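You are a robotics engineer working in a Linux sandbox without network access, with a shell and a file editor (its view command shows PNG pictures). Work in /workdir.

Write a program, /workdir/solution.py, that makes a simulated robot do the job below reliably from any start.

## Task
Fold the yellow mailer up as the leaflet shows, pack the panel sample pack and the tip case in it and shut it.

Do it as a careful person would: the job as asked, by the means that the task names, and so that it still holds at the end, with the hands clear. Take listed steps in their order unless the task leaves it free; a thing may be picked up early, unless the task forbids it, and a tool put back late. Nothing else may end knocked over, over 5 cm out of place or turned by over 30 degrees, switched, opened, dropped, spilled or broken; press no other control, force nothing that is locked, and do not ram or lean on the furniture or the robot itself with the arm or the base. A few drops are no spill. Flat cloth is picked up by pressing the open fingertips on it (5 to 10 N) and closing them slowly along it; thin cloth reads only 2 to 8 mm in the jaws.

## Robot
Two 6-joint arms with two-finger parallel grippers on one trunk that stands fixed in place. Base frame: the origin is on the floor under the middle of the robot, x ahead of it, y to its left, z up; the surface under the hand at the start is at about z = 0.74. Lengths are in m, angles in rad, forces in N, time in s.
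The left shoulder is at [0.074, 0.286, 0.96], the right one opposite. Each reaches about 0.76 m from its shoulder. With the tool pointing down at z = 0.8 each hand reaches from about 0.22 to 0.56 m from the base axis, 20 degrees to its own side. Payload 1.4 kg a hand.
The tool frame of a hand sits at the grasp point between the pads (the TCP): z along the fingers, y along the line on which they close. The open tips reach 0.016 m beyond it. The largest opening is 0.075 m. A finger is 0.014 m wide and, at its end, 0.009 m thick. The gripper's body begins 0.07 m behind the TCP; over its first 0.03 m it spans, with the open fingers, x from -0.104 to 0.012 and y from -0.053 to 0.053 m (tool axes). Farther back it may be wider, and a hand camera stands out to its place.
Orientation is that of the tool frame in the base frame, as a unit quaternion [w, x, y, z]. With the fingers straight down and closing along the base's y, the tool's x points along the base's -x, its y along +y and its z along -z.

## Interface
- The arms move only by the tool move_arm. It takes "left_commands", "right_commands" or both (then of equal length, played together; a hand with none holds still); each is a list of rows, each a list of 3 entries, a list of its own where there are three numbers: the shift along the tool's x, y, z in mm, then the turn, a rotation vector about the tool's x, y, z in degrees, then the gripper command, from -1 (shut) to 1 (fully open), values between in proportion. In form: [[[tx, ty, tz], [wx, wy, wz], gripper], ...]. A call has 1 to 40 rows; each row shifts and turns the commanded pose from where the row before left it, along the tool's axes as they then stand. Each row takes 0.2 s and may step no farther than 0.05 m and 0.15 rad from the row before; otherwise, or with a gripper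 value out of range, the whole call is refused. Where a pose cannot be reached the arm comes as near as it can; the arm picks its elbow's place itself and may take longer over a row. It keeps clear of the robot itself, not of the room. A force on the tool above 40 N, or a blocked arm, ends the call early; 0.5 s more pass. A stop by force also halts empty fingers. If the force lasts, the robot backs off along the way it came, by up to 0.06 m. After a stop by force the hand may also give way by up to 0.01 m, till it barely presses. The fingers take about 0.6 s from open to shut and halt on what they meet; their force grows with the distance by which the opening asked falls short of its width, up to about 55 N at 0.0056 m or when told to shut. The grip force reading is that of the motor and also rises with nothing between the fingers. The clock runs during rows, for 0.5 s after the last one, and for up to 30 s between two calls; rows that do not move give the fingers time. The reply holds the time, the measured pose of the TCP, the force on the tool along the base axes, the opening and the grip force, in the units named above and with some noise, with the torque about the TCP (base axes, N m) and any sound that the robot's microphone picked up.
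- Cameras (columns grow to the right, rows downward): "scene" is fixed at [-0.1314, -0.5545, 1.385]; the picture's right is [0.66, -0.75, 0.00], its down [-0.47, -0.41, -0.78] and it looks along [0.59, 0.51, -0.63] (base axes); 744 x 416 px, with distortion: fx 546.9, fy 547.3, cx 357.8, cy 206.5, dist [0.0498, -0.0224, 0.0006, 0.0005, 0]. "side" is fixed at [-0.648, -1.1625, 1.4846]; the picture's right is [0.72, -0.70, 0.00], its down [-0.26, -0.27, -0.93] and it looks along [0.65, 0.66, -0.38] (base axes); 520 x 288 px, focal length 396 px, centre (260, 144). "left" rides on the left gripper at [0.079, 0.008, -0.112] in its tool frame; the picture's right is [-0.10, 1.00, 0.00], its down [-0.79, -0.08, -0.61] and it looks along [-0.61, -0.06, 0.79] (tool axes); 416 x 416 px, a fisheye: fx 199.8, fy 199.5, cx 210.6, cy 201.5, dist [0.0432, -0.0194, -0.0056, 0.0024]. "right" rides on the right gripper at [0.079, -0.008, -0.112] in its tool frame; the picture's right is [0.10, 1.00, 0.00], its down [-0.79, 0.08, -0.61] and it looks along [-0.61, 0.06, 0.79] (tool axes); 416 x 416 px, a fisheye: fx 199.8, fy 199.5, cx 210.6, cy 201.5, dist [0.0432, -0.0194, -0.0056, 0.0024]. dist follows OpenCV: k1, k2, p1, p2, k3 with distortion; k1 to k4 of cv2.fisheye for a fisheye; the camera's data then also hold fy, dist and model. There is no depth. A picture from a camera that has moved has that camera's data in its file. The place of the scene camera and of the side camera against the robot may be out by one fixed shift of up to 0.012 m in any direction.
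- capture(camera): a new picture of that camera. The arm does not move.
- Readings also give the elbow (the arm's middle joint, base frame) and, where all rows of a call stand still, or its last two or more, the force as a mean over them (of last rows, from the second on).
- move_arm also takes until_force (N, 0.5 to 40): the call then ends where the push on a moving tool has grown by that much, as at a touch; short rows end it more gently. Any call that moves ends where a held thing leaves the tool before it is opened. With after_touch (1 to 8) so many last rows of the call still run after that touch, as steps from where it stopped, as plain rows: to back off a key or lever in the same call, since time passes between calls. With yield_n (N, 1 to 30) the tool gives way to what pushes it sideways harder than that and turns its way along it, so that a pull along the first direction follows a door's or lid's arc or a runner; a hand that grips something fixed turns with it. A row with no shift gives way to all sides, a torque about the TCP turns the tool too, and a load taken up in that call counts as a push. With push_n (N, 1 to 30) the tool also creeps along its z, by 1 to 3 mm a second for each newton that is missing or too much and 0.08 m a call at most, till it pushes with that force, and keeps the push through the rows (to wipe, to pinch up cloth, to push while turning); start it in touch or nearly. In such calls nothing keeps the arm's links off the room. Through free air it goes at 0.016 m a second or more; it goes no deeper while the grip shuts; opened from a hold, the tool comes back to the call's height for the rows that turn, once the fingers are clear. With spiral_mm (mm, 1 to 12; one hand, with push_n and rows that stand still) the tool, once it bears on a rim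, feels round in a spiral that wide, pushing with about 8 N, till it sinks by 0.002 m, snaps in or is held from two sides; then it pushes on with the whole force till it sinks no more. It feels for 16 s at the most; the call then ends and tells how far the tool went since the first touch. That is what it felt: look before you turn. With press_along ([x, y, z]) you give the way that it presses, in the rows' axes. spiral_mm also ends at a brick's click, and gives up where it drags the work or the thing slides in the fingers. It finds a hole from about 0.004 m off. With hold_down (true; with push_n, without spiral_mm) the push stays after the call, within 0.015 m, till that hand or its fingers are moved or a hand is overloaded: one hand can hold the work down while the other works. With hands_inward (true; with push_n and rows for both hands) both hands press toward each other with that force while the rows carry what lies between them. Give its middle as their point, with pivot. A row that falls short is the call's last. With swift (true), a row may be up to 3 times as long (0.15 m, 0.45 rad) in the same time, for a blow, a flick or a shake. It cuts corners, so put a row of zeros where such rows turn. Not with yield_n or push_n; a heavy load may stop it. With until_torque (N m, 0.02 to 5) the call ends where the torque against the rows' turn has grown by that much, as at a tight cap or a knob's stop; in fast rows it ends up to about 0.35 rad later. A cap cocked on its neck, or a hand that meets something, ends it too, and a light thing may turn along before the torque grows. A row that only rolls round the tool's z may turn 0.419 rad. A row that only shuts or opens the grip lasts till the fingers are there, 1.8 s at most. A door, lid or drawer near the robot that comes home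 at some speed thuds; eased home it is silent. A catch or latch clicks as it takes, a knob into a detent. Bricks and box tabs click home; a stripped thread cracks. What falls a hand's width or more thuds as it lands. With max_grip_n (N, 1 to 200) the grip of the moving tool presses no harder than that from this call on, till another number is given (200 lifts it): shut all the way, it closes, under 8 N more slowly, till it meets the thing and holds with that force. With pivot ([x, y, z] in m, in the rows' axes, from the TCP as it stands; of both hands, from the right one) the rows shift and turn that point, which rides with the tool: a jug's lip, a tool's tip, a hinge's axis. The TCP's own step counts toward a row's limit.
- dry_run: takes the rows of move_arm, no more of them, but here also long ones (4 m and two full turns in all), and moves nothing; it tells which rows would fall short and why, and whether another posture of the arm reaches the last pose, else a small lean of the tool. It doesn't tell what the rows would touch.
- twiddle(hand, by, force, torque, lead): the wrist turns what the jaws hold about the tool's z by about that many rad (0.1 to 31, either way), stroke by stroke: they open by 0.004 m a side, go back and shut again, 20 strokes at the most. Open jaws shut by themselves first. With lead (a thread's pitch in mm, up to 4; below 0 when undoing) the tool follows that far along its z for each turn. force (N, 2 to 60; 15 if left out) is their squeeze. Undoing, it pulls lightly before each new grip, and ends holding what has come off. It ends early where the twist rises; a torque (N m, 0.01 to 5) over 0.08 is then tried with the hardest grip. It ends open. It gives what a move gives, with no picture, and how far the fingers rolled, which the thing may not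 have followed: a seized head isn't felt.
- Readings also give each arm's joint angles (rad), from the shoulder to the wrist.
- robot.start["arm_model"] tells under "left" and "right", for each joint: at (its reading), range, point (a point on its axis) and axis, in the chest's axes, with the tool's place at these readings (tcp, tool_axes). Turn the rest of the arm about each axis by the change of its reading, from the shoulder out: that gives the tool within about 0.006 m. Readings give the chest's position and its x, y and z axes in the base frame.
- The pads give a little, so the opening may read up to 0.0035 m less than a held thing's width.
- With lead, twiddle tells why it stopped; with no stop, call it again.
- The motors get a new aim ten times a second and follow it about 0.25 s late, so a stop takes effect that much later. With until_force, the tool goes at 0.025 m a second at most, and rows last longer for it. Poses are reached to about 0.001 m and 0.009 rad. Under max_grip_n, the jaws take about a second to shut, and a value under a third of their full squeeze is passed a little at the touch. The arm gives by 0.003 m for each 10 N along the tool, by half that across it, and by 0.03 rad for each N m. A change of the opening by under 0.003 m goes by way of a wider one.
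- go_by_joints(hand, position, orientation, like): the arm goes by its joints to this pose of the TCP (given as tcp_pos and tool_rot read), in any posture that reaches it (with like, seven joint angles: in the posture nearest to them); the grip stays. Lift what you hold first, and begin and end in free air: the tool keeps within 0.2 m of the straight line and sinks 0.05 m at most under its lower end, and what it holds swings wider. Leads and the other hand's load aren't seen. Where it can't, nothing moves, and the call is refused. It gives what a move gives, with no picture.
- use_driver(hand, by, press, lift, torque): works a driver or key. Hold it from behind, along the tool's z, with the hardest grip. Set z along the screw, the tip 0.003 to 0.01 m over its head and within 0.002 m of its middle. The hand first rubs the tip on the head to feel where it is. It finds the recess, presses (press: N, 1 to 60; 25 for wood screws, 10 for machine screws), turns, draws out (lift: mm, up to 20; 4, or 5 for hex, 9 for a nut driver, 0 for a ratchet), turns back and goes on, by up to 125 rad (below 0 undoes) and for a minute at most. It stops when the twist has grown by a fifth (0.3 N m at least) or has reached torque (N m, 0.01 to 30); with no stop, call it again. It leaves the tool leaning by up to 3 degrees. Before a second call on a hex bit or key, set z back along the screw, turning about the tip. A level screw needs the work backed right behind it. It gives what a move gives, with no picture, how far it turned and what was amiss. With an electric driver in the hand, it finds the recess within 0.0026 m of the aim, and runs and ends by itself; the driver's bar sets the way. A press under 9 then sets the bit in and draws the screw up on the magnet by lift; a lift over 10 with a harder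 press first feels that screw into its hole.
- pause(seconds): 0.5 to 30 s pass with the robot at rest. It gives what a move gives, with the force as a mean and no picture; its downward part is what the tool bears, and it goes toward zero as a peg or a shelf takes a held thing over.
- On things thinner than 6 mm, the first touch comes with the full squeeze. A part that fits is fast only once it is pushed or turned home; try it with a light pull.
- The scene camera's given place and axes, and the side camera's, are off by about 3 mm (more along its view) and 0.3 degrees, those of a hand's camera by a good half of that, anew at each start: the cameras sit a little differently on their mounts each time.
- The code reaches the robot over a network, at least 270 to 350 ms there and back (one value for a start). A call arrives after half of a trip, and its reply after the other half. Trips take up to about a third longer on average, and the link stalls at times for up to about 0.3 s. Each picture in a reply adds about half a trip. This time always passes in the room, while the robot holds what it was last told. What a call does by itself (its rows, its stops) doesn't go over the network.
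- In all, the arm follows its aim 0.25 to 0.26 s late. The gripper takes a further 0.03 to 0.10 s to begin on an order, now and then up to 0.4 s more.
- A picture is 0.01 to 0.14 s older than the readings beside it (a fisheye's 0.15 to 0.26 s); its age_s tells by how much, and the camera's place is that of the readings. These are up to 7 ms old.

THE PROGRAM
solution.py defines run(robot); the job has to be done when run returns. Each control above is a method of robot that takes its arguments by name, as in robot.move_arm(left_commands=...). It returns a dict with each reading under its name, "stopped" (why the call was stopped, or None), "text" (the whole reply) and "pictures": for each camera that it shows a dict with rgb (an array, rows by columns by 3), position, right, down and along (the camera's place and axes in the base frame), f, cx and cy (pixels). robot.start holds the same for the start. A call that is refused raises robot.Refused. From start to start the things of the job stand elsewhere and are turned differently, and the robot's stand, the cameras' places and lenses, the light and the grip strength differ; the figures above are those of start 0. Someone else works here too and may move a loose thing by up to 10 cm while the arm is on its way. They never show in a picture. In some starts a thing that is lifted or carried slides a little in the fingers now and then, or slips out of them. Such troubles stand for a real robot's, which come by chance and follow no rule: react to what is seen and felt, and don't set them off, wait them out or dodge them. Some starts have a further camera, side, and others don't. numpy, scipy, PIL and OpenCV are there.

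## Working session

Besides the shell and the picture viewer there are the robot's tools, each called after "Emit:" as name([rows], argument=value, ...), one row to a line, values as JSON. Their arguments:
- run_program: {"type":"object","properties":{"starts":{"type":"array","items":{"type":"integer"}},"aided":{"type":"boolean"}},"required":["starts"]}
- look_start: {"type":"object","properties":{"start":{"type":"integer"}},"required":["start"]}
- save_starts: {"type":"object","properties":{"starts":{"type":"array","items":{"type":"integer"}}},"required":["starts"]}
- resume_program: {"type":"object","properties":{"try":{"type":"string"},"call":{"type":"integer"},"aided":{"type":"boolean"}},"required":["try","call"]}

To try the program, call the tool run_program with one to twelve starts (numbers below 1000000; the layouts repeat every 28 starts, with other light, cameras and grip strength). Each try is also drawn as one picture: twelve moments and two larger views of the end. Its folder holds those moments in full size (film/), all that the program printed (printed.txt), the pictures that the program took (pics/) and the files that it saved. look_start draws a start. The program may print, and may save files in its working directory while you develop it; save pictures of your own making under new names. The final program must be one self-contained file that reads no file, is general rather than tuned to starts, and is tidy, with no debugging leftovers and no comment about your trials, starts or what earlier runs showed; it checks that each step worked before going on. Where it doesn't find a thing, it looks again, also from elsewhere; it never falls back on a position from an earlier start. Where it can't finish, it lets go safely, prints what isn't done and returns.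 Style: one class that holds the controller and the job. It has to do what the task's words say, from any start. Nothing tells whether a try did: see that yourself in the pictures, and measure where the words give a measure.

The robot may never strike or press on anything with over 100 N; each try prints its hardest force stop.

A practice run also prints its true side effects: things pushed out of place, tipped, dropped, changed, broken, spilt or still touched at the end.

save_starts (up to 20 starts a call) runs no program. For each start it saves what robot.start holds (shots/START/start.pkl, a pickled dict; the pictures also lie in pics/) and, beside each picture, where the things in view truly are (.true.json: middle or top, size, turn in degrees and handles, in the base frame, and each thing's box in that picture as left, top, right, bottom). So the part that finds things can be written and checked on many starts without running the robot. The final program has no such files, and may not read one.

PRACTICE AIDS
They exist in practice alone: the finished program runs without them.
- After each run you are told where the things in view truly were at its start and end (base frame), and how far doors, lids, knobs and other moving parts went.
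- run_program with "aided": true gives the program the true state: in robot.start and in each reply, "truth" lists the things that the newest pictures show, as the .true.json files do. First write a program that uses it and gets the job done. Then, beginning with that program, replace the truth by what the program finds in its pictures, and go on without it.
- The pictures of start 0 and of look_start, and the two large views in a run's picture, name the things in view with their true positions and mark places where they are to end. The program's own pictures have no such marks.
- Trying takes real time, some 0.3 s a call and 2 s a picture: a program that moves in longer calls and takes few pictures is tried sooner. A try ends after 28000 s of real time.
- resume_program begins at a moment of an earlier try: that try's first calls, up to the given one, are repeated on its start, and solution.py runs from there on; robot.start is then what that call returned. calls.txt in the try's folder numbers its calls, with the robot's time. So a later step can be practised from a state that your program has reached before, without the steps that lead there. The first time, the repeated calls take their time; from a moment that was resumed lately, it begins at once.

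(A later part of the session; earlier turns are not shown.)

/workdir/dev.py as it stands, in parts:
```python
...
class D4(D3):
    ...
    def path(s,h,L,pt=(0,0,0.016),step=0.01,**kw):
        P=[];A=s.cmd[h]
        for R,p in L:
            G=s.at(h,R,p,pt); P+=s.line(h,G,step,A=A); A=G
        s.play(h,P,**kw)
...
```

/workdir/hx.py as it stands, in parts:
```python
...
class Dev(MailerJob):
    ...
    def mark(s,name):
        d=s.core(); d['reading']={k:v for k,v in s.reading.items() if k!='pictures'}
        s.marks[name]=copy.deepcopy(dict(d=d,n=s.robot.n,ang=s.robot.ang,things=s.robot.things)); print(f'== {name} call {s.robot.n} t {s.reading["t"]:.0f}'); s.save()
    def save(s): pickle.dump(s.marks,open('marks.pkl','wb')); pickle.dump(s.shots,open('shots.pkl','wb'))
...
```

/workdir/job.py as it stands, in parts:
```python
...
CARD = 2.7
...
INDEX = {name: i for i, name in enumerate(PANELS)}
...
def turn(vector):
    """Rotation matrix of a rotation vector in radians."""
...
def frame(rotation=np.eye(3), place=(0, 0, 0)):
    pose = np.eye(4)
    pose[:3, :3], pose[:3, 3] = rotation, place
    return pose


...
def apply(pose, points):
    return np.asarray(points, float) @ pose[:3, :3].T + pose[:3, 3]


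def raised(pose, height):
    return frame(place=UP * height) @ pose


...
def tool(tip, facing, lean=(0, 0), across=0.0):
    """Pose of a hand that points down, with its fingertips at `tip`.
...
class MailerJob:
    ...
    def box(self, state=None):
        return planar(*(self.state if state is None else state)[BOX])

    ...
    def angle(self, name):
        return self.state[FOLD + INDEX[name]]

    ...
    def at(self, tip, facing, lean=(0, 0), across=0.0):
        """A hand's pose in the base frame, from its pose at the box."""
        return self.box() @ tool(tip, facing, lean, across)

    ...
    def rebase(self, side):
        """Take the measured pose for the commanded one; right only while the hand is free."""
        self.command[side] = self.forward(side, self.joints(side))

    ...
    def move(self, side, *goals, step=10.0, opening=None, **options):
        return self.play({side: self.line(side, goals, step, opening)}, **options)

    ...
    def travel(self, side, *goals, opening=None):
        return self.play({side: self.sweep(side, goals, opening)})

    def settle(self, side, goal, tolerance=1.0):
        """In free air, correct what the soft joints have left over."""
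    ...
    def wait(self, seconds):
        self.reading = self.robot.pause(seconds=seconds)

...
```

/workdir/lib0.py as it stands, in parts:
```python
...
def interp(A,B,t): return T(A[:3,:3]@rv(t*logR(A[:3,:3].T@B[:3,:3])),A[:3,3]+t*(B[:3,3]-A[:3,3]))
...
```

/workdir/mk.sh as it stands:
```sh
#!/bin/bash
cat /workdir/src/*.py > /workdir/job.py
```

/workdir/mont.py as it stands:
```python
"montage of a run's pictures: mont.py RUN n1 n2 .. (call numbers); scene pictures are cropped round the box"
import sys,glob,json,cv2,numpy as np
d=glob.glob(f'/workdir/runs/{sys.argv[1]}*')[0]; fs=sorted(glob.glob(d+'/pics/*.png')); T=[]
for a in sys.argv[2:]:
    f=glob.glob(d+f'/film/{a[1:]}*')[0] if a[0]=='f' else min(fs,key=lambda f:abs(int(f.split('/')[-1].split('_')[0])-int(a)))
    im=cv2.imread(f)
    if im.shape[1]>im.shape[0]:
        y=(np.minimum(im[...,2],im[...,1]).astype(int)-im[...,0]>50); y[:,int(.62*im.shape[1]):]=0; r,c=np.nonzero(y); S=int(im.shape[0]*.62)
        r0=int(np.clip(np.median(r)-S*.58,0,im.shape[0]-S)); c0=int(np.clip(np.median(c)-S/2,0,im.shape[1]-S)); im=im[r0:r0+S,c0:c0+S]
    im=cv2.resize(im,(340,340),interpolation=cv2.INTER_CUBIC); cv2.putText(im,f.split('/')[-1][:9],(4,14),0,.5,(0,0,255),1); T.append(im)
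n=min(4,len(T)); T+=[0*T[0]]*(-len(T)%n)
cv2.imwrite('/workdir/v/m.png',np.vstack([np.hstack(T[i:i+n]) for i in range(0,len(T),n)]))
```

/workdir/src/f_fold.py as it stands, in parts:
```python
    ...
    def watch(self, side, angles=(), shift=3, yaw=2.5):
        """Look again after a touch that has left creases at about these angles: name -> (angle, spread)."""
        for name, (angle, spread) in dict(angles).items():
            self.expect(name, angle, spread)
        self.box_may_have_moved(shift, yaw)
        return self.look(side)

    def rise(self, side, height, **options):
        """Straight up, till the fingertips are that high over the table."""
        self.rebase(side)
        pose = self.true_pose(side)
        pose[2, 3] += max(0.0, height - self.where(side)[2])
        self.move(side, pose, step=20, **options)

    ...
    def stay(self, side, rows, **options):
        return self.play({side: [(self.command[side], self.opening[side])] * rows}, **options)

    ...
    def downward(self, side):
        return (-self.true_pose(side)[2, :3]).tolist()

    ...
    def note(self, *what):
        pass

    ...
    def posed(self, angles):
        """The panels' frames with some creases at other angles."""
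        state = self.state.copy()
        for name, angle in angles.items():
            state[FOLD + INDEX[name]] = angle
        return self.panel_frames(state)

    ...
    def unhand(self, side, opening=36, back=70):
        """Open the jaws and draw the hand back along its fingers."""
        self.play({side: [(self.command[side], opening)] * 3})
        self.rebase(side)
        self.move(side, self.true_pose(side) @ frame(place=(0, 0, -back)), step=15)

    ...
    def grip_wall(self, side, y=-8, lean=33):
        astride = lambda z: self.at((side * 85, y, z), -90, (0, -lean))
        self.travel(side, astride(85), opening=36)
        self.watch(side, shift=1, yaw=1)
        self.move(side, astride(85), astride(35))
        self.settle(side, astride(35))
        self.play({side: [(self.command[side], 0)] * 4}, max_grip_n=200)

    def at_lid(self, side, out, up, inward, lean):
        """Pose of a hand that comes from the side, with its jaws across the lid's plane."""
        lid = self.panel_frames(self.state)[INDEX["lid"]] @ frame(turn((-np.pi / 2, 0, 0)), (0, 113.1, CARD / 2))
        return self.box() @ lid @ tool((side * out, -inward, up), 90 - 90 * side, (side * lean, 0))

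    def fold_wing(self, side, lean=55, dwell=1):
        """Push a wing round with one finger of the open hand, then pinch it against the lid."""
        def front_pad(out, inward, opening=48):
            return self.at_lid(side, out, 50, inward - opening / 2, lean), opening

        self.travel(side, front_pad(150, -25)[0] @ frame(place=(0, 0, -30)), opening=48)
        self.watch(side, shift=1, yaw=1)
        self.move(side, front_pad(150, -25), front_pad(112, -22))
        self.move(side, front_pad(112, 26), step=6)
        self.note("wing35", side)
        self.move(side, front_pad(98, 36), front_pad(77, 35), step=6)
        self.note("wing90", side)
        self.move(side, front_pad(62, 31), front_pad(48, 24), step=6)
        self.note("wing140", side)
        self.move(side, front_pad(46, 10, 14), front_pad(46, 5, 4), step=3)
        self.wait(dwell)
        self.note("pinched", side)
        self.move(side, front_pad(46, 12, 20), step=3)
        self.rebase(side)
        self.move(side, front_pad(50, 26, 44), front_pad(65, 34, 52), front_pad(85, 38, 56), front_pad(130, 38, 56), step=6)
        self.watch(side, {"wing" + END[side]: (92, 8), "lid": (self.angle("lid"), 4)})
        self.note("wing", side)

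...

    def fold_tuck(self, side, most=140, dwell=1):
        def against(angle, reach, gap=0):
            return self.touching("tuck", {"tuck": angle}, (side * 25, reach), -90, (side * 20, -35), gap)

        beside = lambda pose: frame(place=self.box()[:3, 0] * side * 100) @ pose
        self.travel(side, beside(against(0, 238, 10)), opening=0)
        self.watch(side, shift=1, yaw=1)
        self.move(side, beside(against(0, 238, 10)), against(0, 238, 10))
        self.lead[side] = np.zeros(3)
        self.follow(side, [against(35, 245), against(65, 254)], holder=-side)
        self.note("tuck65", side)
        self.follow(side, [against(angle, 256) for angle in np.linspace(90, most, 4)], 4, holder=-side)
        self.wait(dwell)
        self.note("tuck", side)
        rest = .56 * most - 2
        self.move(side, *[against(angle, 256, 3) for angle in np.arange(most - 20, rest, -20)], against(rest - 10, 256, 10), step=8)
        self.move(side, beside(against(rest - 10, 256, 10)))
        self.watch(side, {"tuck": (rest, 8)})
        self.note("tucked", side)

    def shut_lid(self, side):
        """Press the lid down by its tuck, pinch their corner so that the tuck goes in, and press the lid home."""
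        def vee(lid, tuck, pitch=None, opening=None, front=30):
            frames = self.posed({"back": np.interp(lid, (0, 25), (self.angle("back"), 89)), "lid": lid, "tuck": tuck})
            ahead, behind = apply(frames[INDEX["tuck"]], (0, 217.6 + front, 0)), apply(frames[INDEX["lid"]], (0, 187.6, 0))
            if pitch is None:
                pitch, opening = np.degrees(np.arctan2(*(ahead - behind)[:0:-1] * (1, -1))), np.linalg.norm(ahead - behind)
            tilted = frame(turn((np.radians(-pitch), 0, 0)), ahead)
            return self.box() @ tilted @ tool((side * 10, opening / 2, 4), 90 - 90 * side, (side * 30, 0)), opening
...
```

Emit:
resume_program(try="061_start24", call=519, aided=true)

```text
start 24: the program ran to its end; ended at 1015 s after 25 calls; force stops 0; side effects: sb box flap is still touched; picture: runs/062_start24/film.png
truly, at the start (base frame, m): yellow mailer middle [0.398, -0.156, 0.741], turned -148.0 degrees; panel sample pack middle [0.55, 0.115, 0.749], turned 170.0 degrees; yellow mailer inside top [0.4, -0.159, 0.743], turned -148.0 degrees; tip case middle [0.737, -0.101, 0.748], turned 7.0 degrees; yellow mailer right back ear middle [0.35, -0.283, 0.741], turned to 0.0 degrees (shut 90.0, open 0.0); yellow mailer right outer wall middle [0.299, -0.219, 0.741], turned to -0.0 degrees (shut 90.0, open 0.0); yellow mailer right wall top middle [0.271, -0.236, 0.741], turned to 0.0 degrees (shut 90.0, open 0.0); yellow mailer right inner wall middle [0.243, -0.253, 0.741], turned to 0.0 degrees (shut 90.0, open 0.0); yellow mailer right lid wing middle [0.404, -0.349, 0.741], turned to 0.0 degrees (shut 90.0, open 0.0); yellow mailer back wall middle [0.443, -0.226, 0.741], turned to -0.0 degrees (shut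 90.0, open 0.0); yellow mailer left front ear middle [0.446, -0.028, 0.741], turned to -0.0 degrees (shut 90.0, open 0.0); yellow mailer lid middle [0.487, -0.295, 0.741], turned to -0.0 degrees (shut 90.0, open 0.0); yellow mailer right front ear middle [0.263, -0.144, 0.741], turned to -0.0 degrees (shut 90.0, open 0.0); yellow mailer front wall middle [0.354, -0.085, 0.741], turned to 0.0 degrees (shut 90.0, open 0.0); brake nut middle [0.223, -0.407, 0.747], turned -135.0 degrees; driver card middle [0.297, -0.46, 0.76], turned -130.0 degrees
truly, at the end (base frame, m): yellow mailer middle [0.308, -0.211, 0.747], turned -84.0 degrees; panel sample pack middle [0.55, 0.115, 0.749], turned 170.0 degrees; yellow mailer inside top [0.312, -0.21, 0.748], turned -84.0 degrees; tip case middle [0.737, -0.101, 0.748], turned 7.0 degrees; yellow mailer lid middle [0.364, -0.205, 0.851], turned to 20.8 degrees (shut 90.0, open 0.0); yellow mailer tuck flap middle [0.33, -0.208, 0.91], turned to 65.6 degrees (shut 90.0, open 0.0); yellow mailer right lid wing middle [0.35, -0.281, 0.849], turned to 97.5 degrees (shut 90.0, open 0.0); yellow mailer left lid wing middle [0.336, -0.135, 0.848], turned to 101.7 degrees (shut 90.0, open 0.0); yellow mailer right wall top middle [0.322, -0.295, 0.807], turned to 87.8 degrees (shut 90.0, open 0.0); yellow mailer back wall middle [0.367, -0.205, 0.771], turned to 84.4 degrees (shut 90.0, open 0.0); yellow mailer right inner wall middle [0.318, -0.291, 0.778], turned to 91.5 degrees (shut 90.0, open 0.0); yellow mailer right back ear middle [0.352, -0.292, 0.775], turned to 89.4 degrees (shut 90.0, open 0.0); yellow mailer left wall top middle [0.305, -0.125, 0.806], turned to 81.7 degrees (shut 90.0, open 0.0); yellow mailer right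 outer wall middle [0.319, -0.298, 0.777], turned to 89.5 degrees (shut 90.0, open 0.0); yellow mailer front wall middle [0.254, -0.216, 0.782], turned to 84.3 degrees (shut 90.0, open 0.0); yellow mailer right front ear middle [0.286, -0.298, 0.781], turned to 89.4 degrees (shut 90.0, open 0.0)
truly, parts that move: yellow mailer right back ear turns from 90 (shut) to 0 (open) degrees: 0 at the start, 0 to 0 on the way, 0 at the end; yellow mailer right outer wall turns from 90 (shut) to 0 (open) degrees: -0 at the start, -0 to -0 on the way, -0 at the end; yellow mailer right wall top turns from 90 (shut) to 0 (open) degrees: 0 at the start, 0 to 0 on the way, 0 at the end; yellow mailer right inner wall turns from 90 (shut) to 0 (open) degrees: 0 at the start, 0 to 0 on the way, 0 at the end; yellow mailer right lid wing turns from 90 (shut) to 0 (open) degrees: 0 at the start, 0 to 0 on the way, 0 at the end; yellow mailer back wall turns from 90 (shut) to 0 (open) degrees: -0 at the start, -0 to -0 on the way, -0 at the end; yellow mailer left front ear turns from 90 (shut) to 0 (open) degrees: -0 at the start, -0 to -0 on the way, -0 at the end; yellow mailer lid turns from 90 (shut) to 0 (open) degrees: -0 at the start, -0 to -0 on the way, -0 at the end
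== open call 524 t 964
lid35 w53 g47 #530 tip[  7  15 134] ln[31 -4] F[ 1  3 10] dB[ -1 -25  -2] tilt1 t+=88 tuck=89
vee w52 g47 #532 tip[  7  16 132] ln[31 -7] F[ 0  1 12] dB[ -2 -26  -2] tilt1 tuck=93
lid57 w52 g46 #534 tip[  7  13 124] ln[ 36 -34] F[-1  1 13] dB[ -2 -26  -1] tilt0 lid=10 tuck=110
lid70 w52 g46 #536 tip[  7   8 116] ln[ 42 -48] F[ 0 -1 14] dB[ -1 -23  -1] tilt19 lid=52 tuck=98
lid88 w65 g7 #538 tip[  5 -19  75] ln[ 32 -17] F[1 6 6] dB[ -1 -29  -1] tilt0 lid=33 tuck=95
pressed w66 g3 #540 tip[  5 -19  74] ln[ 32 -17] F[-1  0 14] dB[  0 -31   0] tilt1 lid=35 tuck=84
free w66 g0 #542 tip[  7 -43 117] ln[ 31 -10] F[ 1  3 -1] dB[  0 -79  -7] tilt6 lid=21 tuck=66
later #544 dB[  1 -78  -6] tilt6 
== shut call 544 t 1014
```

```bash
cd /workdir && ls runs/062_start24/pics | awk -F_ '{printf "%s_%s ", $1, substr($2,1,1)}' | tr ' ' '\n' | uniq | tr '\n' ' '; python mont.py 062 $(ls runs/062_start24/pics/*.png | xargs -n1 basename | cut -d_ -f1 | tail -10 | sed '2d;10d')
```

```text
587_s 594_r 595_s 598_s 600_s 602_s 604_s 606_s 608_s 610_s 612_s 
```

View /workdir/v/m.png

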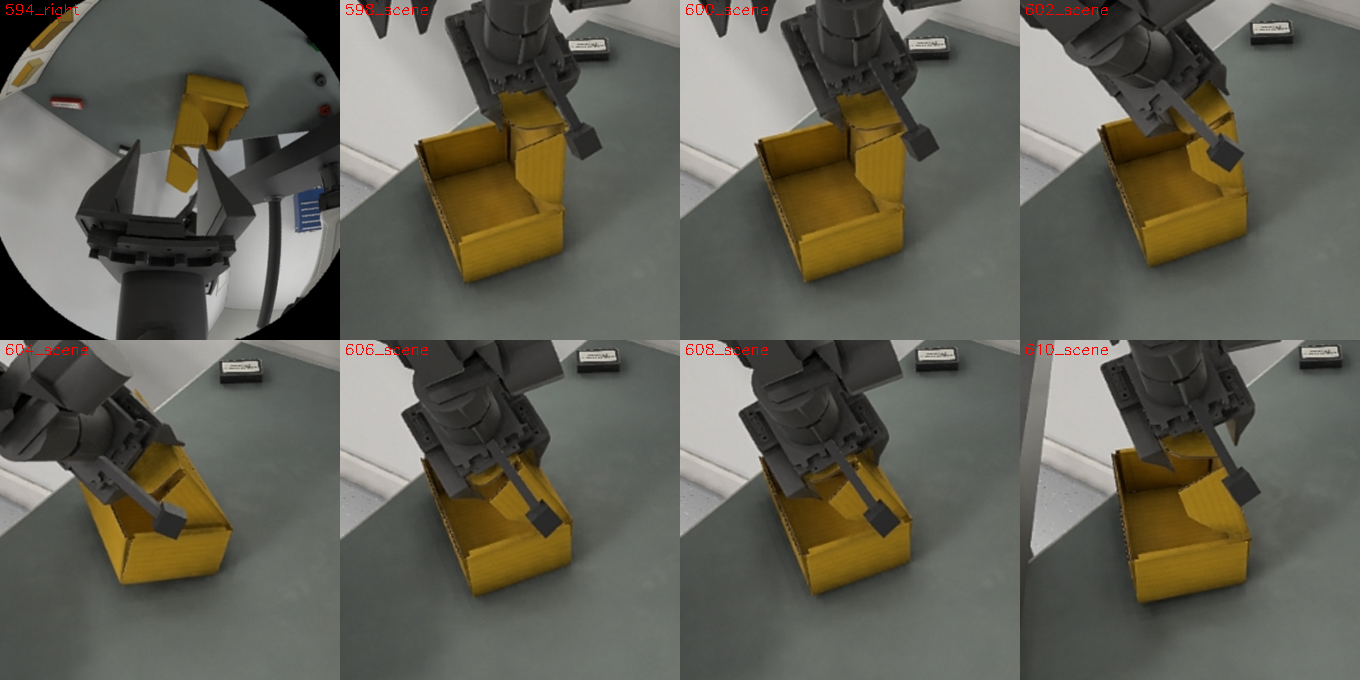

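```bash
cd /workdir
python - <<'E'
s=open('/workdir/src/f_fold.py').read()
i=s.index('    def shut_lid')
s=s[:i]+'''    def pinch_tuck(self, side, dwell=8):
        """Press the creased tuck down with one finger and pinch it against the lid."""
        def front_pad(up, inward, opening=38):
            return self.at_lid(side, 10, up, inward - opening / 2, 30), opening

        self.travel(side, self.at_lid(side, 130, 150, 0, 30), opening=38)
        self.watch(side, shift=1, yaw=1)
        self.move(side, front_pad(142, 28))
        self.settle(side, front_pad(142, 28)[0], 1.5)
        self.move(side, front_pad(100, 30), front_pad(80, 28), step=5)
        self.note("tuck130", side)
        self.move(side, front_pad(77, 10, 14), front_pad(77, 5, 4), step=3)
        self.wait(dwell)
        self.note("pinched", side)
        self.move(side, front_pad(77, 12, 20), step=3)
        self.rebase(side)
        self.move(side, front_pad(84, 22, 36), front_pad(100, 28, 42), front_pad(135, 28, 42), step=5)
        self.watch(side, {"tuck": (100, 8)})
        self.note("tuck", side)

    def shut_lid(self, side):
        """Catch the lid's front corner between the fingertips and take it down."""
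        def vee(lid, depth, ahead=0, opening=24):
            frames = self.posed({"back": np.interp(lid, (0, 20), (self.angle("back"), 89)), "lid": lid})
            corner = apply(frames[INDEX["lid"]], (side * 10, 217.6, CARD / 2))
            return self.at(corner - (0, ahead, depth - 4), 90 - 90 * side, (side * 30, 0)), opening

        lid = self.angle("lid")
        self.move(side, vee(lid, -20, 4))
        self.settle(side, vee(lid, -20, 4)[0], 1.5)
        self.move(side, vee(lid, 9, 4), vee(lid + 10, 11, 6), vee(25, 11, 5), step=4)
        self.note("lid25", side)
        self.move(side, vee(40, 11, 2), vee(55, 10, -2), step=5)
        self.note("lid55", side)
        self.move(side, vee(65, 8, -6), vee(75, 5, -12), step=5)
        self.note("lid75", side)
        self.move(side, vee(86, 0, -24), step=5)
        self.stay(side, 8, push_n=12, press_along=self.downward(side))
        self.note("pressed", side)
        self.rise(side, 150)
        self.note("free", side)
'''
open('/workdir/src/f_fold.py','w').write(s)
E
./mk.sh; cat > solution.py <<'E'
import sys; sys.path.insert(0,'/workdir')
from hx import *
def run(robot):
  d=Dev(robot,'062','open'); d.oracle=1
  try:
    d.pinch_tuck(1); d.mark('tuck')
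    d.shut_lid(1); d.wait(20); d.note('later'); d.mark('shut')
  finally: d.save()
E
```

```text
(no output)
```

Emit:
resume_program(try="062_start24", call=524, aided=true)

```text
start 24: the program ran to its end; ended at 1045 s after 30 calls; force stops 0; side effects: none; picture: runs/063_start24/film.png
truly, at the start (base frame, m): yellow mailer middle [0.398, -0.156, 0.741], turned -148.0 degrees; panel sample pack middle [0.55, 0.115, 0.749], turned 170.0 degrees; yellow mailer inside top [0.4, -0.159, 0.743], turned -148.0 degrees; tip case middle [0.737, -0.101, 0.748], turned 7.0 degrees; yellow mailer right back ear middle [0.35, -0.283, 0.741], turned to 0.0 degrees (shut 90.0, open 0.0); yellow mailer right outer wall middle [0.299, -0.219, 0.741], turned to -0.0 degrees (shut 90.0, open 0.0); yellow mailer right wall top middle [0.271, -0.236, 0.741], turned to 0.0 degrees (shut 90.0, open 0.0); yellow mailer right inner wall middle [0.243, -0.253, 0.741], turned to 0.0 degrees (shut 90.0, open 0.0); yellow mailer right lid wing middle [0.404, -0.349, 0.741], turned to 0.0 degrees (shut 90.0, open 0.0); yellow mailer back wall middle [0.443, -0.226, 0.741], turned to -0.0 degrees (shut 90.0, open 0.0); yellow mailer left front ear middle [0.446, -0.028, 0.741], turned to -0.0 degrees (shut 90.0, open 0.0); yellow mailer lid middle [0.487, -0.295, 0.741], turned to -0.0 degrees (shut 90.0, open 0.0); yellow mailer right front ear middle [0.263, -0.144, 0.741], turned to -0.0 degrees (shut 90.0, open 0.0); yellow mailer front wall middle [0.354, -0.085, 0.741], turned to 0.0 degrees (shut 90.0, open 0.0); brake nut middle [0.223, -0.407, 0.747], turned -135.0 degrees; driver card middle [0.297, -0.46, 0.76], turned -130.0 degrees
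truly, at the end (base frame, m): yellow mailer middle [0.387, -0.192, 0.741], turned -78.0 degrees; panel sample pack middle [0.55, 0.115, 0.749], turned 170.0 degrees; yellow mailer inside top [0.39, -0.191, 0.743], turned -78.0 degrees; tip case middle [0.737, -0.101, 0.748], turned 7.0 degrees; yellow mailer tuck flap middle [0.343, -0.201, 0.87], turned to 41.5 degrees (shut 90.0, open 0.0); yellow mailer lid middle [0.406, -0.188, 0.835], turned to 53.5 degrees (shut 90.0, open 0.0); yellow mailer right lid wing middle [0.407, -0.264, 0.82], turned to 97.5 degrees (shut 90.0, open 0.0); yellow mailer right wall top middle [0.404, -0.276, 0.801], turned to 87.8 degrees (shut 90.0, open 0.0); yellow mailer left lid wing middle [0.377, -0.12, 0.82], turned to 101.7 degrees (shut 90.0, open 0.0); yellow mailer front wall middle [0.331, -0.204, 0.771], turned to 84.3 degrees (shut 90.0, open 0.0); yellow mailer right front ear middle [0.371, -0.282, 0.772], turned to 89.4 degrees (shut 90.0, open 0.0); yellow mailer right inner wall middle [0.403, -0.272, 0.772], turned to 91.5 degrees (shut 90.0, open 0.0); yellow mailer right outer wall middle [0.405, -0.279, 0.771], turned to 89.5 degrees (shut 90.0, open 0.0); yellow mailer left wall top middle [0.369, -0.109, 0.801], turned to 81.7 degrees (shut 90.0, open 0.0); yellow mailer back wall middle [0.442, -0.18, 0.771], turned to 84.8 degrees (shut 90.0, open 0.0); yellow mailer right back ear middle [0.436, -0.269, 0.772], turned to 89.4 degrees (shut 90.0, open 0.0)
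truly, parts that move: yellow mailer right back ear turns from 90 (shut) to 0 (open) degrees: 0 at the start, 0 to 0 on the way, 0 at the end; yellow mailer right outer wall turns from 90 (shut) to 0 (open) degrees: -0 at the start, -0 to -0 on the way, -0 at the end; yellow mailer right wall top turns from 90 (shut) to 0 (open) degrees: 0 at the start, 0 to 0 on the way, 0 at the end; yellow mailer right inner wall turns from 90 (shut) to 0 (open) degrees: 0 at the start, 0 to 0 on the way, 0 at the end; yellow mailer right lid wing turns from 90 (shut) to 0 (open) degrees: 0 at the start, 0 to 0 on the way, 0 at the end; yellow mailer back wall turns from 90 (shut) to 0 (open) degrees: -0 at the start, -0 to -0 on the way, -0 at the end; yellow mailer left front ear turns from 90 (shut) to 0 (open) degrees: -0 at the start, -0 to -0 on the way, -0 at the end; yellow mailer lid turns from 90 (shut) to 0 (open) degrees: -0 at the start, -0 to -0 on the way, -0 at the end
tuck130 w38 g1 #530 tip[  9  41 146] ln[30  7] F[ 1 -1  7] dB[0 0 0] tilt2 t+=88 lid=10 tuck=116
pinched w4 g0 #533 tip[  7  61 141] ln[31  4] F[-1 -5  2] dB[-1 16  0] tilt41 lid=70 tuck=91
tuck w42 g0 #538 tip[ 10  62 193] ln[30  4] F[ 0 -6 -2] lid=38 tuck=80
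== tuck call 538 t 998
lid25 w25 g0 #543 tip[ 10   8 150] ln[30  0] F[ 0 -3  0] 
lid55 w24 g0 #545 tip[  9 -25 118] ln[30  0] F[0 3 0] lid=59
lid75 w24 g0 #547 tip[  8 -34  91] ln[30  0] F[ 0 -1  3] lid=76 tuck=74
pressed w24 g0 #550 tip[  8 -35  68] ln[31  2] F[ 0 -5  9] lid=93 tuck=15
free w24 g0 #552 tip[  8 -29 143] ln[30  0] F[ 0  0 -2] lid=54 tuck=42
later #554 
== shut call 554 t 1044
```

```bash
cd /workdir && python mont.py 063 $(ls runs/063_start24/pics/*.png | xargs -n1 basename | cut -d_ -f1 | tail -12 | sed '1d;5d;6d;12d')
```

```text
(no output)
```

View /workdir/v/m.png

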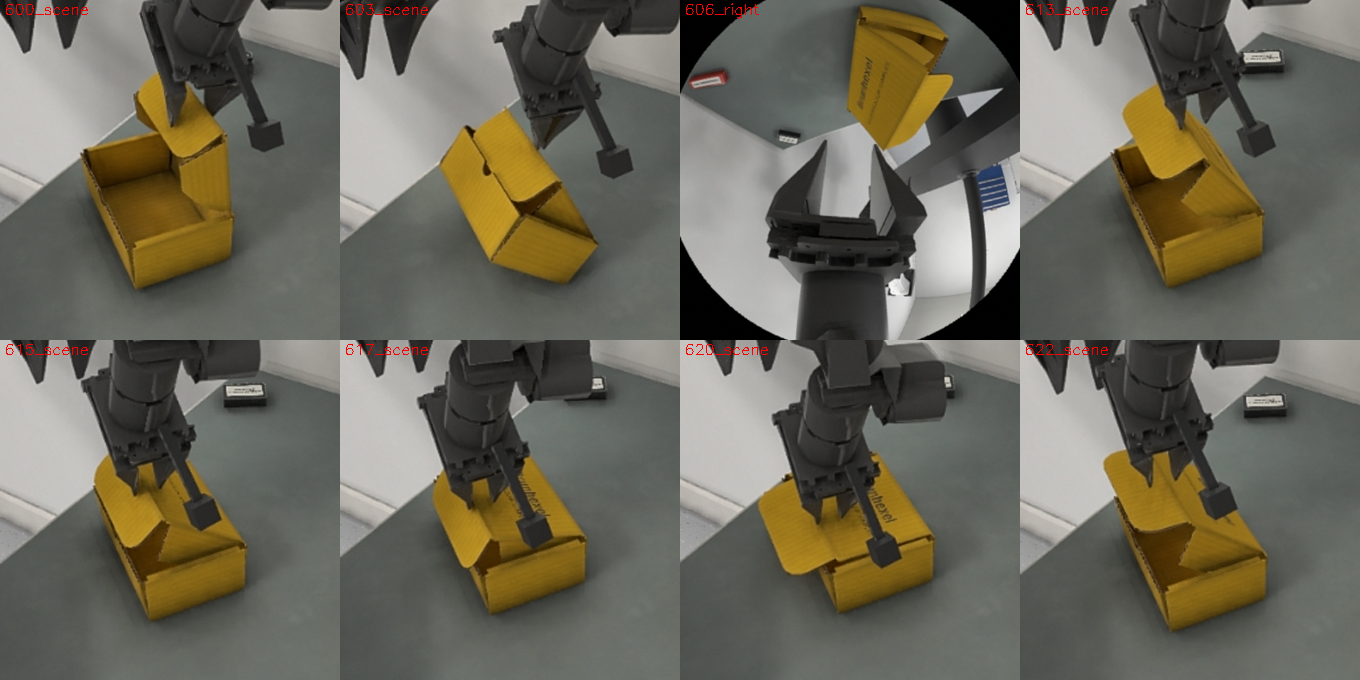

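```bash
cd /workdir
python - <<'E'
s=open('/workdir/src/f_fold.py').read()
i=s.index('    def pinch_tuck'); j=s.index('    def shut_lid')
s=s[:i]+s[j:]
s=s.replace("def fold_tuck(self, side, most=140, dwell=1)","def fold_tuck(self, side, most=174, dwell=6)")
s=s.replace("(side * 25, reach), -90, (side * 20, -35), gap)","(side * 20, reach), -90, (side * 15, np.interp(angle, (110, 170), (-35, -50))), gap)")
s=s.replace("np.linspace(90, most, 4)], 4","np.linspace(90, most, 5)], 4")
s=s.replace("return self.at_lid(side, out, 50, inward - opening / 2, lean), opening","return self.at_lid(side, out, 44, inward - opening / 2, lean), opening")
s=s.replace("front_pad(62, 31), front_pad(48, 24)","front_pad(64, 28), front_pad(54, 21)").replace("front_pad(46,","front_pad(54,").replace("front_pad(50, 26, 44)","front_pad(57, 24, 42)")
s=s.replace("""        self.move(side, vee(lid, -20, 4))
""","""        self.travel(side, self.at((side * 130, 50, 205), 90 - 90 * side, (side * 30, 0)), opening=24)
        self.watch(side, shift=1, yaw=1)
        self.move(side, vee(lid, -24, 4))
""").replace("vee(lid, -20, 4)","vee(lid, -24, 4)")
open('/workdir/src/f_fold.py','w').write(s)
E
./mk.sh; cat > solution.py <<'E'
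import sys; sys.path.insert(0,'/workdir')
from hx import *
def run(robot):
  d=Dev(robot,'060','lid'); d.oracle=1
  try:
    d.fold_tuck(1)
    if d.robot.ang['tuck']<85: return
    d.grip_wall(1,-15,40); d.unhand(-1,36,90); d.fold_wing(-1,70,.5)
    d.travel(-1,d.at((-190,-60,150),-150,(-40,0))); d.unhand(1,36,40); d.rise(1,110); d.move(1,d.at((170,-10,170),-60,(25,-20))); d.mark('open')
    d.shut_lid(1); d.wait(20); d.note('later'); d.mark('shut')
  finally: d.save()
E
```

```text
(no output)
```

Emit:
resume_program(try="060_start24", call=464, aided=true)

```text
start 24: the program ran to its end; ended at 924 s after 33 calls; force stops 0; side effects: sb box lid is still touched; sb box flap is still touched; sb box left dust is still touched; picture: runs/064_start24/film.png
truly, at the start (base frame, m): yellow mailer middle [0.398, -0.156, 0.741], turned -148.0 degrees; panel sample pack middle [0.55, 0.115, 0.749], turned 170.0 degrees; yellow mailer inside top [0.4, -0.159, 0.743], turned -148.0 degrees; tip case middle [0.737, -0.101, 0.748], turned 7.0 degrees; yellow mailer right back ear middle [0.35, -0.283, 0.741], turned to 0.0 degrees (shut 90.0, open 0.0); yellow mailer right outer wall middle [0.299, -0.219, 0.741], turned to -0.0 degrees (shut 90.0, open 0.0); yellow mailer right wall top middle [0.271, -0.236, 0.741], turned to 0.0 degrees (shut 90.0, open 0.0); yellow mailer right inner wall middle [0.243, -0.253, 0.741], turned to 0.0 degrees (shut 90.0, open 0.0); yellow mailer right lid wing middle [0.404, -0.349, 0.741], turned to 0.0 degrees (shut 90.0, open 0.0); yellow mailer back wall middle [0.443, -0.226, 0.741], turned to -0.0 degrees (shut 90.0, open 0.0); yellow mailer left front ear middle [0.446, -0.028, 0.741], turned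 to -0.0 degrees (shut 90.0, open 0.0); yellow mailer lid middle [0.487, -0.295, 0.741], turned to -0.0 degrees (shut 90.0, open 0.0); yellow mailer right front ear middle [0.263, -0.144, 0.741], turned to -0.0 degrees (shut 90.0, open 0.0); yellow mailer front wall middle [0.354, -0.085, 0.741], turned to 0.0 degrees (shut 90.0, open 0.0); brake nut middle [0.223, -0.407, 0.747], turned -135.0 degrees; driver card middle [0.297, -0.46, 0.76], turned -130.0 degrees
truly, at the end (base frame, m): yellow mailer middle [0.363, -0.187, 0.768], turned -77.0 degrees; panel sample pack middle [0.55, 0.115, 0.749], turned 170.0 degrees; yellow mailer inside top [0.367, -0.186, 0.768], turned -77.0 degrees; tip case middle [0.737, -0.101, 0.748], turned 7.0 degrees; yellow mailer left lid wing middle [0.427, -0.074, 0.85], turned to -0.5 degrees (shut 90.0, open 0.0); yellow mailer left wall top middle [0.371, -0.1, 0.824], turned to 81.8 degrees (shut 90.0, open 0.0); yellow mailer lid middle [0.448, -0.171, 0.846], turned to 24.3 degrees (shut 90.0, open 0.0); yellow mailer left back ear middle [0.387, -0.095, 0.783], turned to 89.4 degrees (shut 90.0, open 0.0); yellow mailer left inner wall middle [0.359, -0.106, 0.799], turned to 97.5 degrees (shut 90.0, open 0.0); yellow mailer left outer wall middle [0.357, -0.099, 0.798], turned to 89.5 degrees (shut 90.0, open 0.0); yellow mailer tuck flap middle [0.434, -0.176, 0.913], turned to 63.0 degrees (shut 90.0, open 0.0); yellow mailer right lid wing middle [0.444, -0.248, 0.847], turned to 97.6 degrees (shut 90.0, open 0.0); yellow mailer left front ear middle [0.329, -0.109, 0.813], turned to 89.4 degrees (shut 90.0, open 0.0); yellow mailer back wall middle [0.426, -0.173, 0.769], turned to 84.8 degrees (shut 90.0, open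 0.0); yellow mailer right wall top middle [0.408, -0.266, 0.818], turned to 89.1 degrees (shut 90.0, open 0.0); yellow mailer front wall middle [0.327, -0.197, 0.82], turned to 84.4 degrees (shut 90.0, open 0.0)
truly, parts that move: yellow mailer right back ear turns from 90 (shut) to 0 (open) degrees: 0 at the start, 0 to 0 on the way, 0 at the end; yellow mailer right outer wall turns from 90 (shut) to 0 (open) degrees: -0 at the start, -0 to -0 on the way, -0 at the end; yellow mailer right wall top turns from 90 (shut) to 0 (open) degrees: 0 at the start, 0 to 0 on the way, 0 at the end; yellow mailer right inner wall turns from 90 (shut) to 0 (open) degrees: 0 at the start, 0 to 0 on the way, 0 at the end; yellow mailer right lid wing turns from 90 (shut) to 0 (open) degrees: 0 at the start, 0 to 0 on the way, 0 at the end; yellow mailer back wall turns from 90 (shut) to 0 (open) degrees: -0 at the start, -0 to -0 on the way, -0 at the end; yellow mailer left front ear turns from 90 (shut) to 0 (open) degrees: -0 at the start, -0 to -0 on the way, -0 at the end; yellow mailer lid turns from 90 (shut) to 0 (open) degrees: -0 at the start, -0 to -0 on the way, -0 at the end
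tuck65 w0 g39 #475 tip[ 21  45 194] ln[ 19 -41] F[0 9 2] dB[-5 -9 -4] tilt0 t+=89 i+=90 B=85 tuck=47 w-=3
tuck w0 g38 #492 tip[ 23  72 145] ln[ 20 -60] F[2 3 6] dB[  2 -21   1] tilt55 lid=50 tuck=75
tucked w0 g38 #497 tip[109  60 188] ln[ 18 -35] F[-2 -4 -1] dB[0 0 0] tilt27 lid=24 tuck=63
```

```bash
cd /workdir && python mont.py 064 f05 f07 f08 f09; ls runs/064_start24/film;  tail -34 runs/064_start24/calls.txt | tr '\n' ';' | sed 's/ s move_arm//g'
```

```text
00_871s.png
01_876s.png
02_876s.png
03_890s.png
04_890s.png
05_915s.png
06_915s.png
07_923s.png
08_923s.png
09_923s.png
10_923s.png
11_924s.png
464 873.3;465 875.5;466 875.8 s capture;467 876.4 s capture;468 879.8;469 882.8;470 884.8;471 886.2;472 888.0;473 889.2;474 890.2;475 890.5 s capture;476 892.2;477 893.2;478 894.2;479 895.7;480 896.7;481 897.7;482 899.1;483 900.1;484 901.1;485 902.5;486 903.7;487 904.7;488 906.1;489 907.3;490 908.3;491 915.1 s pause;492 915.4 s capture;493 918.8;494 922.0;495 922.3 s capture;496 922.8 s capture;497 923.2 s capture;
```

View /workdir/v/m.png

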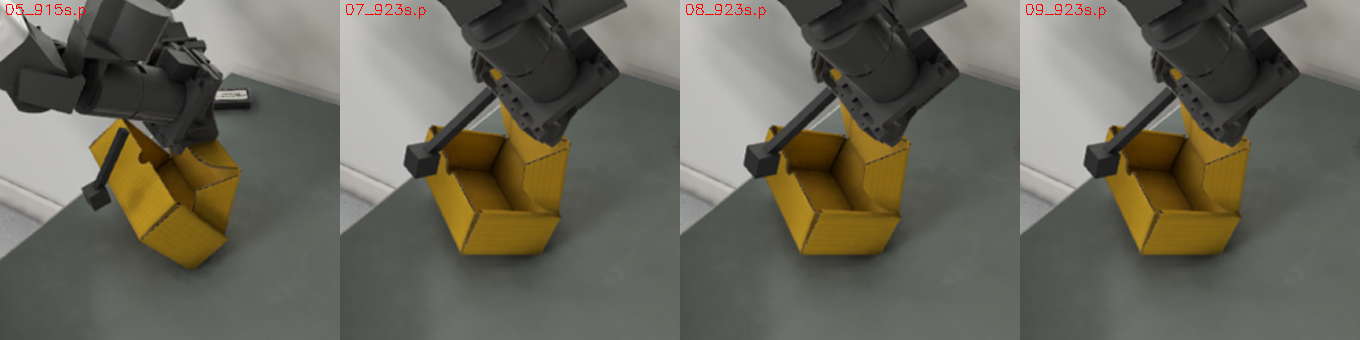

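```bash
cd /workdir
python - <<'E'
s=open('/workdir/src/f_fold.py').read()
s=s.replace("def fold_tuck(self, side, most=174, dwell=6)","def fold_tuck(self, side, most=112, dwell=1)")
s=s.replace("(side * 15, np.interp(angle, (110, 170), (-35, -50)))","(side * 15, -35)").replace("np.linspace(90, most, 5)], 4","np.linspace(90, most, 2)], 4")
j=s.index('    def shut_lid')
s=s[:j]+'''    def pinch_tuck(self, side, dwell=8):
        """Press the creased tuck down with one finger and pinch it against the lid."""
        def front_pad(up, inward, opening=38):
            return self.at_lid(side, 10, up, inward - opening / 2, 30), opening

        self.travel(side, self.at_lid(side, 130, 150, 0, 30), opening=38)
        self.watch(side, shift=1, yaw=1)
        self.move(side, front_pad(142, 28))
        self.settle(side, front_pad(142, 28)[0], 1.5)
        self.move(side, front_pad(100, 30), front_pad(80, 27, 35), step=5)
        self.note("tuck115", side)
        self.move(side, front_pad(66, 22, 30), step=4)
        self.note("tuck140", side)
        self.move(side, front_pad(62, 10, 14), front_pad(62, 5, 4), step=3)
        self.wait(dwell)
        self.note("pinched", side)
        self.move(side, front_pad(64, 12, 20), step=3)
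        self.rebase(side)
        self.move(side, front_pad(80, 20, 32), front_pad(100, 28, 42), front_pad(135, 28, 42), step=5)
        self.watch(side, {"tuck": (100, 8)})
        self.note("tuck", side)

'''+s[j:]
open('/workdir/src/f_fold.py','w').write(s)
E
./mk.sh; cat > solution.py <<'E'
import sys; sys.path.insert(0,'/workdir')
from hx import *
def run(robot):
  d=Dev(robot,'062','open'); d.oracle=1
  try:
    d.pinch_tuck(1); d.mark('tuck')
    if d.robot.ang['tuck']<90: return
    d.shut_lid(1); d.wait(20); d.note('later'); d.mark('shut')
  finally: d.save()
E
```

```text
(no output)
```

Emit:
resume_program(try="062_start24", call=524, aided=true)

```text
start 24: the program ran to its end; ended at 1000 s after 18 calls; force stops 0; side effects: none; picture: runs/065_start24/film.png
truly, at the start (base frame, m): yellow mailer middle [0.398, -0.156, 0.741], turned -148.0 degrees; panel sample pack middle [0.55, 0.115, 0.749], turned 170.0 degrees; yellow mailer inside top [0.4, -0.159, 0.743], turned -148.0 degrees; tip case middle [0.737, -0.101, 0.748], turned 7.0 degrees; yellow mailer right back ear middle [0.35, -0.283, 0.741], turned to 0.0 degrees (shut 90.0, open 0.0); yellow mailer right outer wall middle [0.299, -0.219, 0.741], turned to -0.0 degrees (shut 90.0, open 0.0); yellow mailer right wall top middle [0.271, -0.236, 0.741], turned to 0.0 degrees (shut 90.0, open 0.0); yellow mailer right inner wall middle [0.243, -0.253, 0.741], turned to 0.0 degrees (shut 90.0, open 0.0); yellow mailer right lid wing middle [0.404, -0.349, 0.741], turned to 0.0 degrees (shut 90.0, open 0.0); yellow mailer back wall middle [0.443, -0.226, 0.741], turned to -0.0 degrees (shut 90.0, open 0.0); yellow mailer left front ear middle [0.446, -0.028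, 0.741], turned to -0.0 degrees (shut 90.0, open 0.0); yellow mailer lid middle [0.487, -0.295, 0.741], turned to -0.0 degrees (shut 90.0, open 0.0); yellow mailer right front ear middle [0.263, -0.144, 0.741], turned to -0.0 degrees (shut 90.0, open 0.0); yellow mailer front wall middle [0.354, -0.085, 0.741], turned to 0.0 degrees (shut 90.0, open 0.0); brake nut middle [0.223, -0.407, 0.747], turned -135.0 degrees; driver card middle [0.297, -0.46, 0.76], turned -130.0 degrees
truly, at the end (base frame, m): yellow mailer middle [0.393, -0.192, 0.741], turned -76.0 degrees; panel sample pack middle [0.55, 0.115, 0.749], turned 170.0 degrees; yellow mailer inside top [0.397, -0.191, 0.743], turned -76.0 degrees; tip case middle [0.737, -0.101, 0.748], turned 7.0 degrees; yellow mailer lid middle [0.417, -0.186, 0.84], turned to 46.2 degrees (shut 90.0, open 0.0); yellow mailer tuck flap middle [0.362, -0.199, 0.866], turned to 79.5 degrees (shut 90.0, open 0.0); yellow mailer right lid wing middle [0.418, -0.262, 0.826], turned to 97.5 degrees (shut 90.0, open 0.0); yellow mailer left lid wing middle [0.384, -0.119, 0.826], turned to 101.7 degrees (shut 90.0, open 0.0); yellow mailer left wall top middle [0.373, -0.109, 0.801], turned to 81.8 degrees (shut 90.0, open 0.0); yellow mailer right wall top middle [0.413, -0.275, 0.801], turned to 87.9 degrees (shut 90.0, open 0.0); yellow mailer left front ear middle [0.341, -0.117, 0.772], turned to 89.4 degrees (shut 90.0, open 0.0); yellow mailer back wall middle [0.448, -0.179, 0.771], turned to 84.8 degrees (shut 90.0, open 0.0); yellow mailer left outer wall middle [0.372, -0.106, 0.771], turned to 89.5 degrees (shut 90.0, open 0.0); yellow mailer left inner wall middle [0.374, -0.113, 0.773], turned to 97.5 degrees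 (shut 90.0, open 0.0); yellow mailer right back ear middle [0.445, -0.267, 0.772], turned to 89.4 degrees (shut 90.0, open 0.0); yellow mailer right inner wall middle [0.412, -0.271, 0.772], turned to 91.4 degrees (shut 90.0, open 0.0)
truly, parts that move: yellow mailer right back ear turns from 90 (shut) to 0 (open) degrees: 0 at the start, 0 to 0 on the way, 0 at the end; yellow mailer right outer wall turns from 90 (shut) to 0 (open) degrees: -0 at the start, -0 to -0 on the way, -0 at the end; yellow mailer right wall top turns from 90 (shut) to 0 (open) degrees: 0 at the start, 0 to 0 on the way, 0 at the end; yellow mailer right inner wall turns from 90 (shut) to 0 (open) degrees: 0 at the start, 0 to 0 on the way, 0 at the end; yellow mailer right lid wing turns from 90 (shut) to 0 (open) degrees: 0 at the start, 0 to 0 on the way, 0 at the end; yellow mailer back wall turns from 90 (shut) to 0 (open) degrees: -0 at the start, -0 to -0 on the way, -0 at the end; yellow mailer left front ear turns from 90 (shut) to 0 (open) degrees: -0 at the start, -0 to -0 on the way, -0 at the end; yellow mailer lid turns from 90 (shut) to 0 (open) degrees: -0 at the start, -0 to -0 on the way, -0 at the end
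tuck115 w36 g3 #532 tip[  9  41 147] ln[31  7] F[ 1 -1  9] dB[0 0 0] tilt3 t+=88 lid=11 tuck=116
  STOP#533 stopped in row 4 (right hand): the held thing left the tool; the commanded pose is now the measured one
tuck140 w33 g2 #534 tip[  7  43 136] ln[31  6] F[2 5 3] dB[0 5 0] tilt19 lid=42
  STOP#535 stopped in row 8 (right hand): the held thing left the tool; the commanded pose is now the measured one
pinched w14 g1 #537 tip[  6  56 127] ln[31  5] F[-1 -2  0] dB[ 1 26  1] tilt46 lid=81 tuck=93
tuck w41 g0 #542 tip[ 12  56 195] ln[29  2] F[ 0 -4 -2] lid=46 tuck=80
== tuck call 542 t 998
```

```bash
cd /workdir
python - <<'E'
s=open('/workdir/src/f_fold.py').read()
j=s.index('    def shut_lid')
s=s[:j]+'''    def shut_lid(self, side):
        """Pinch the lid's front corner so that the tuck goes in, and press the lid home."""
        def spots(lid, tuck):
            frames = self.posed({"lid": lid, "tuck": tuck})
            return apply(frames[INDEX["tuck"]], (side * 10, 245.6, 0)), apply(frames[INDEX["lid"]], (side * 10, 187.6, 0))

        def jaws(place, pitch, opening, finger):
            tilted = frame(turn((np.radians(-pitch), 0, 0)), place)
            return self.box() @ tilted @ tool((0, -finger * opening / 2, 3.5), 90 - 90 * side, (side * 30, 0)), opening

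        def vee(lid, tuck):
            ahead, behind = spots(lid, tuck)
            return jaws(behind, np.degrees(np.arctan2(ahead[2] - behind[2], behind[1] - ahead[1])), np.linalg.norm(ahead - behind), 1)

        self.travel(side, self.at((side * 130, 20, 190), 90 - 90 * side, (side * 30, 0)), opening=45)
        self.watch(side, shift=1, yaw=1)
        lid, tuck = self.angle("lid"), self.angle("tuck")
        above, opening = vee(lid, tuck)
        self.move(side, (raised(above, 35), opening), (raised(above, 8), opening))
        self.settle(side, raised(above, 8), 1.5)
        self.move(side, vee(lid, tuck), vee(lid + 3, (tuck + 112) / 2), vee(lid + 6, 112), step=3)
        self.note("vee", side)
        self.move(side, vee(60, 112), step=4)
        self.note("lid60", side)
        self.move(side, vee(72, 108), step=4)
        self.note("lid72", side)
        self.move(side, *[jaws(spots(lid, 90)[1], pitch, 64, 1) for lid, pitch in ((74, -25), (82, -15), (89, -10))], step=4)
        self.note("lid89", side)
        self.stay(side, 8, push_n=12, press_along=self.downward(side))
        self.note("pressed", side)
        self.wait(10)
        self.rise(side, 85)
        self.note("85", side)
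        self.rise(side, 160)
        self.note("free", side)
'''
open('/workdir/src/f_fold.py','w').write(s)
E
./mk.sh; cat > solution.py <<'E'
import sys; sys.path.insert(0,'/workdir')
from hx import *
def run(robot):
  d=Dev(robot,'065','tuck'); d.oracle=1
  try:
    d.shut_lid(1); d.wait(20); d.note('later'); d.mark('shut')
  finally: d.save()
E
```

```text
(no output)
```

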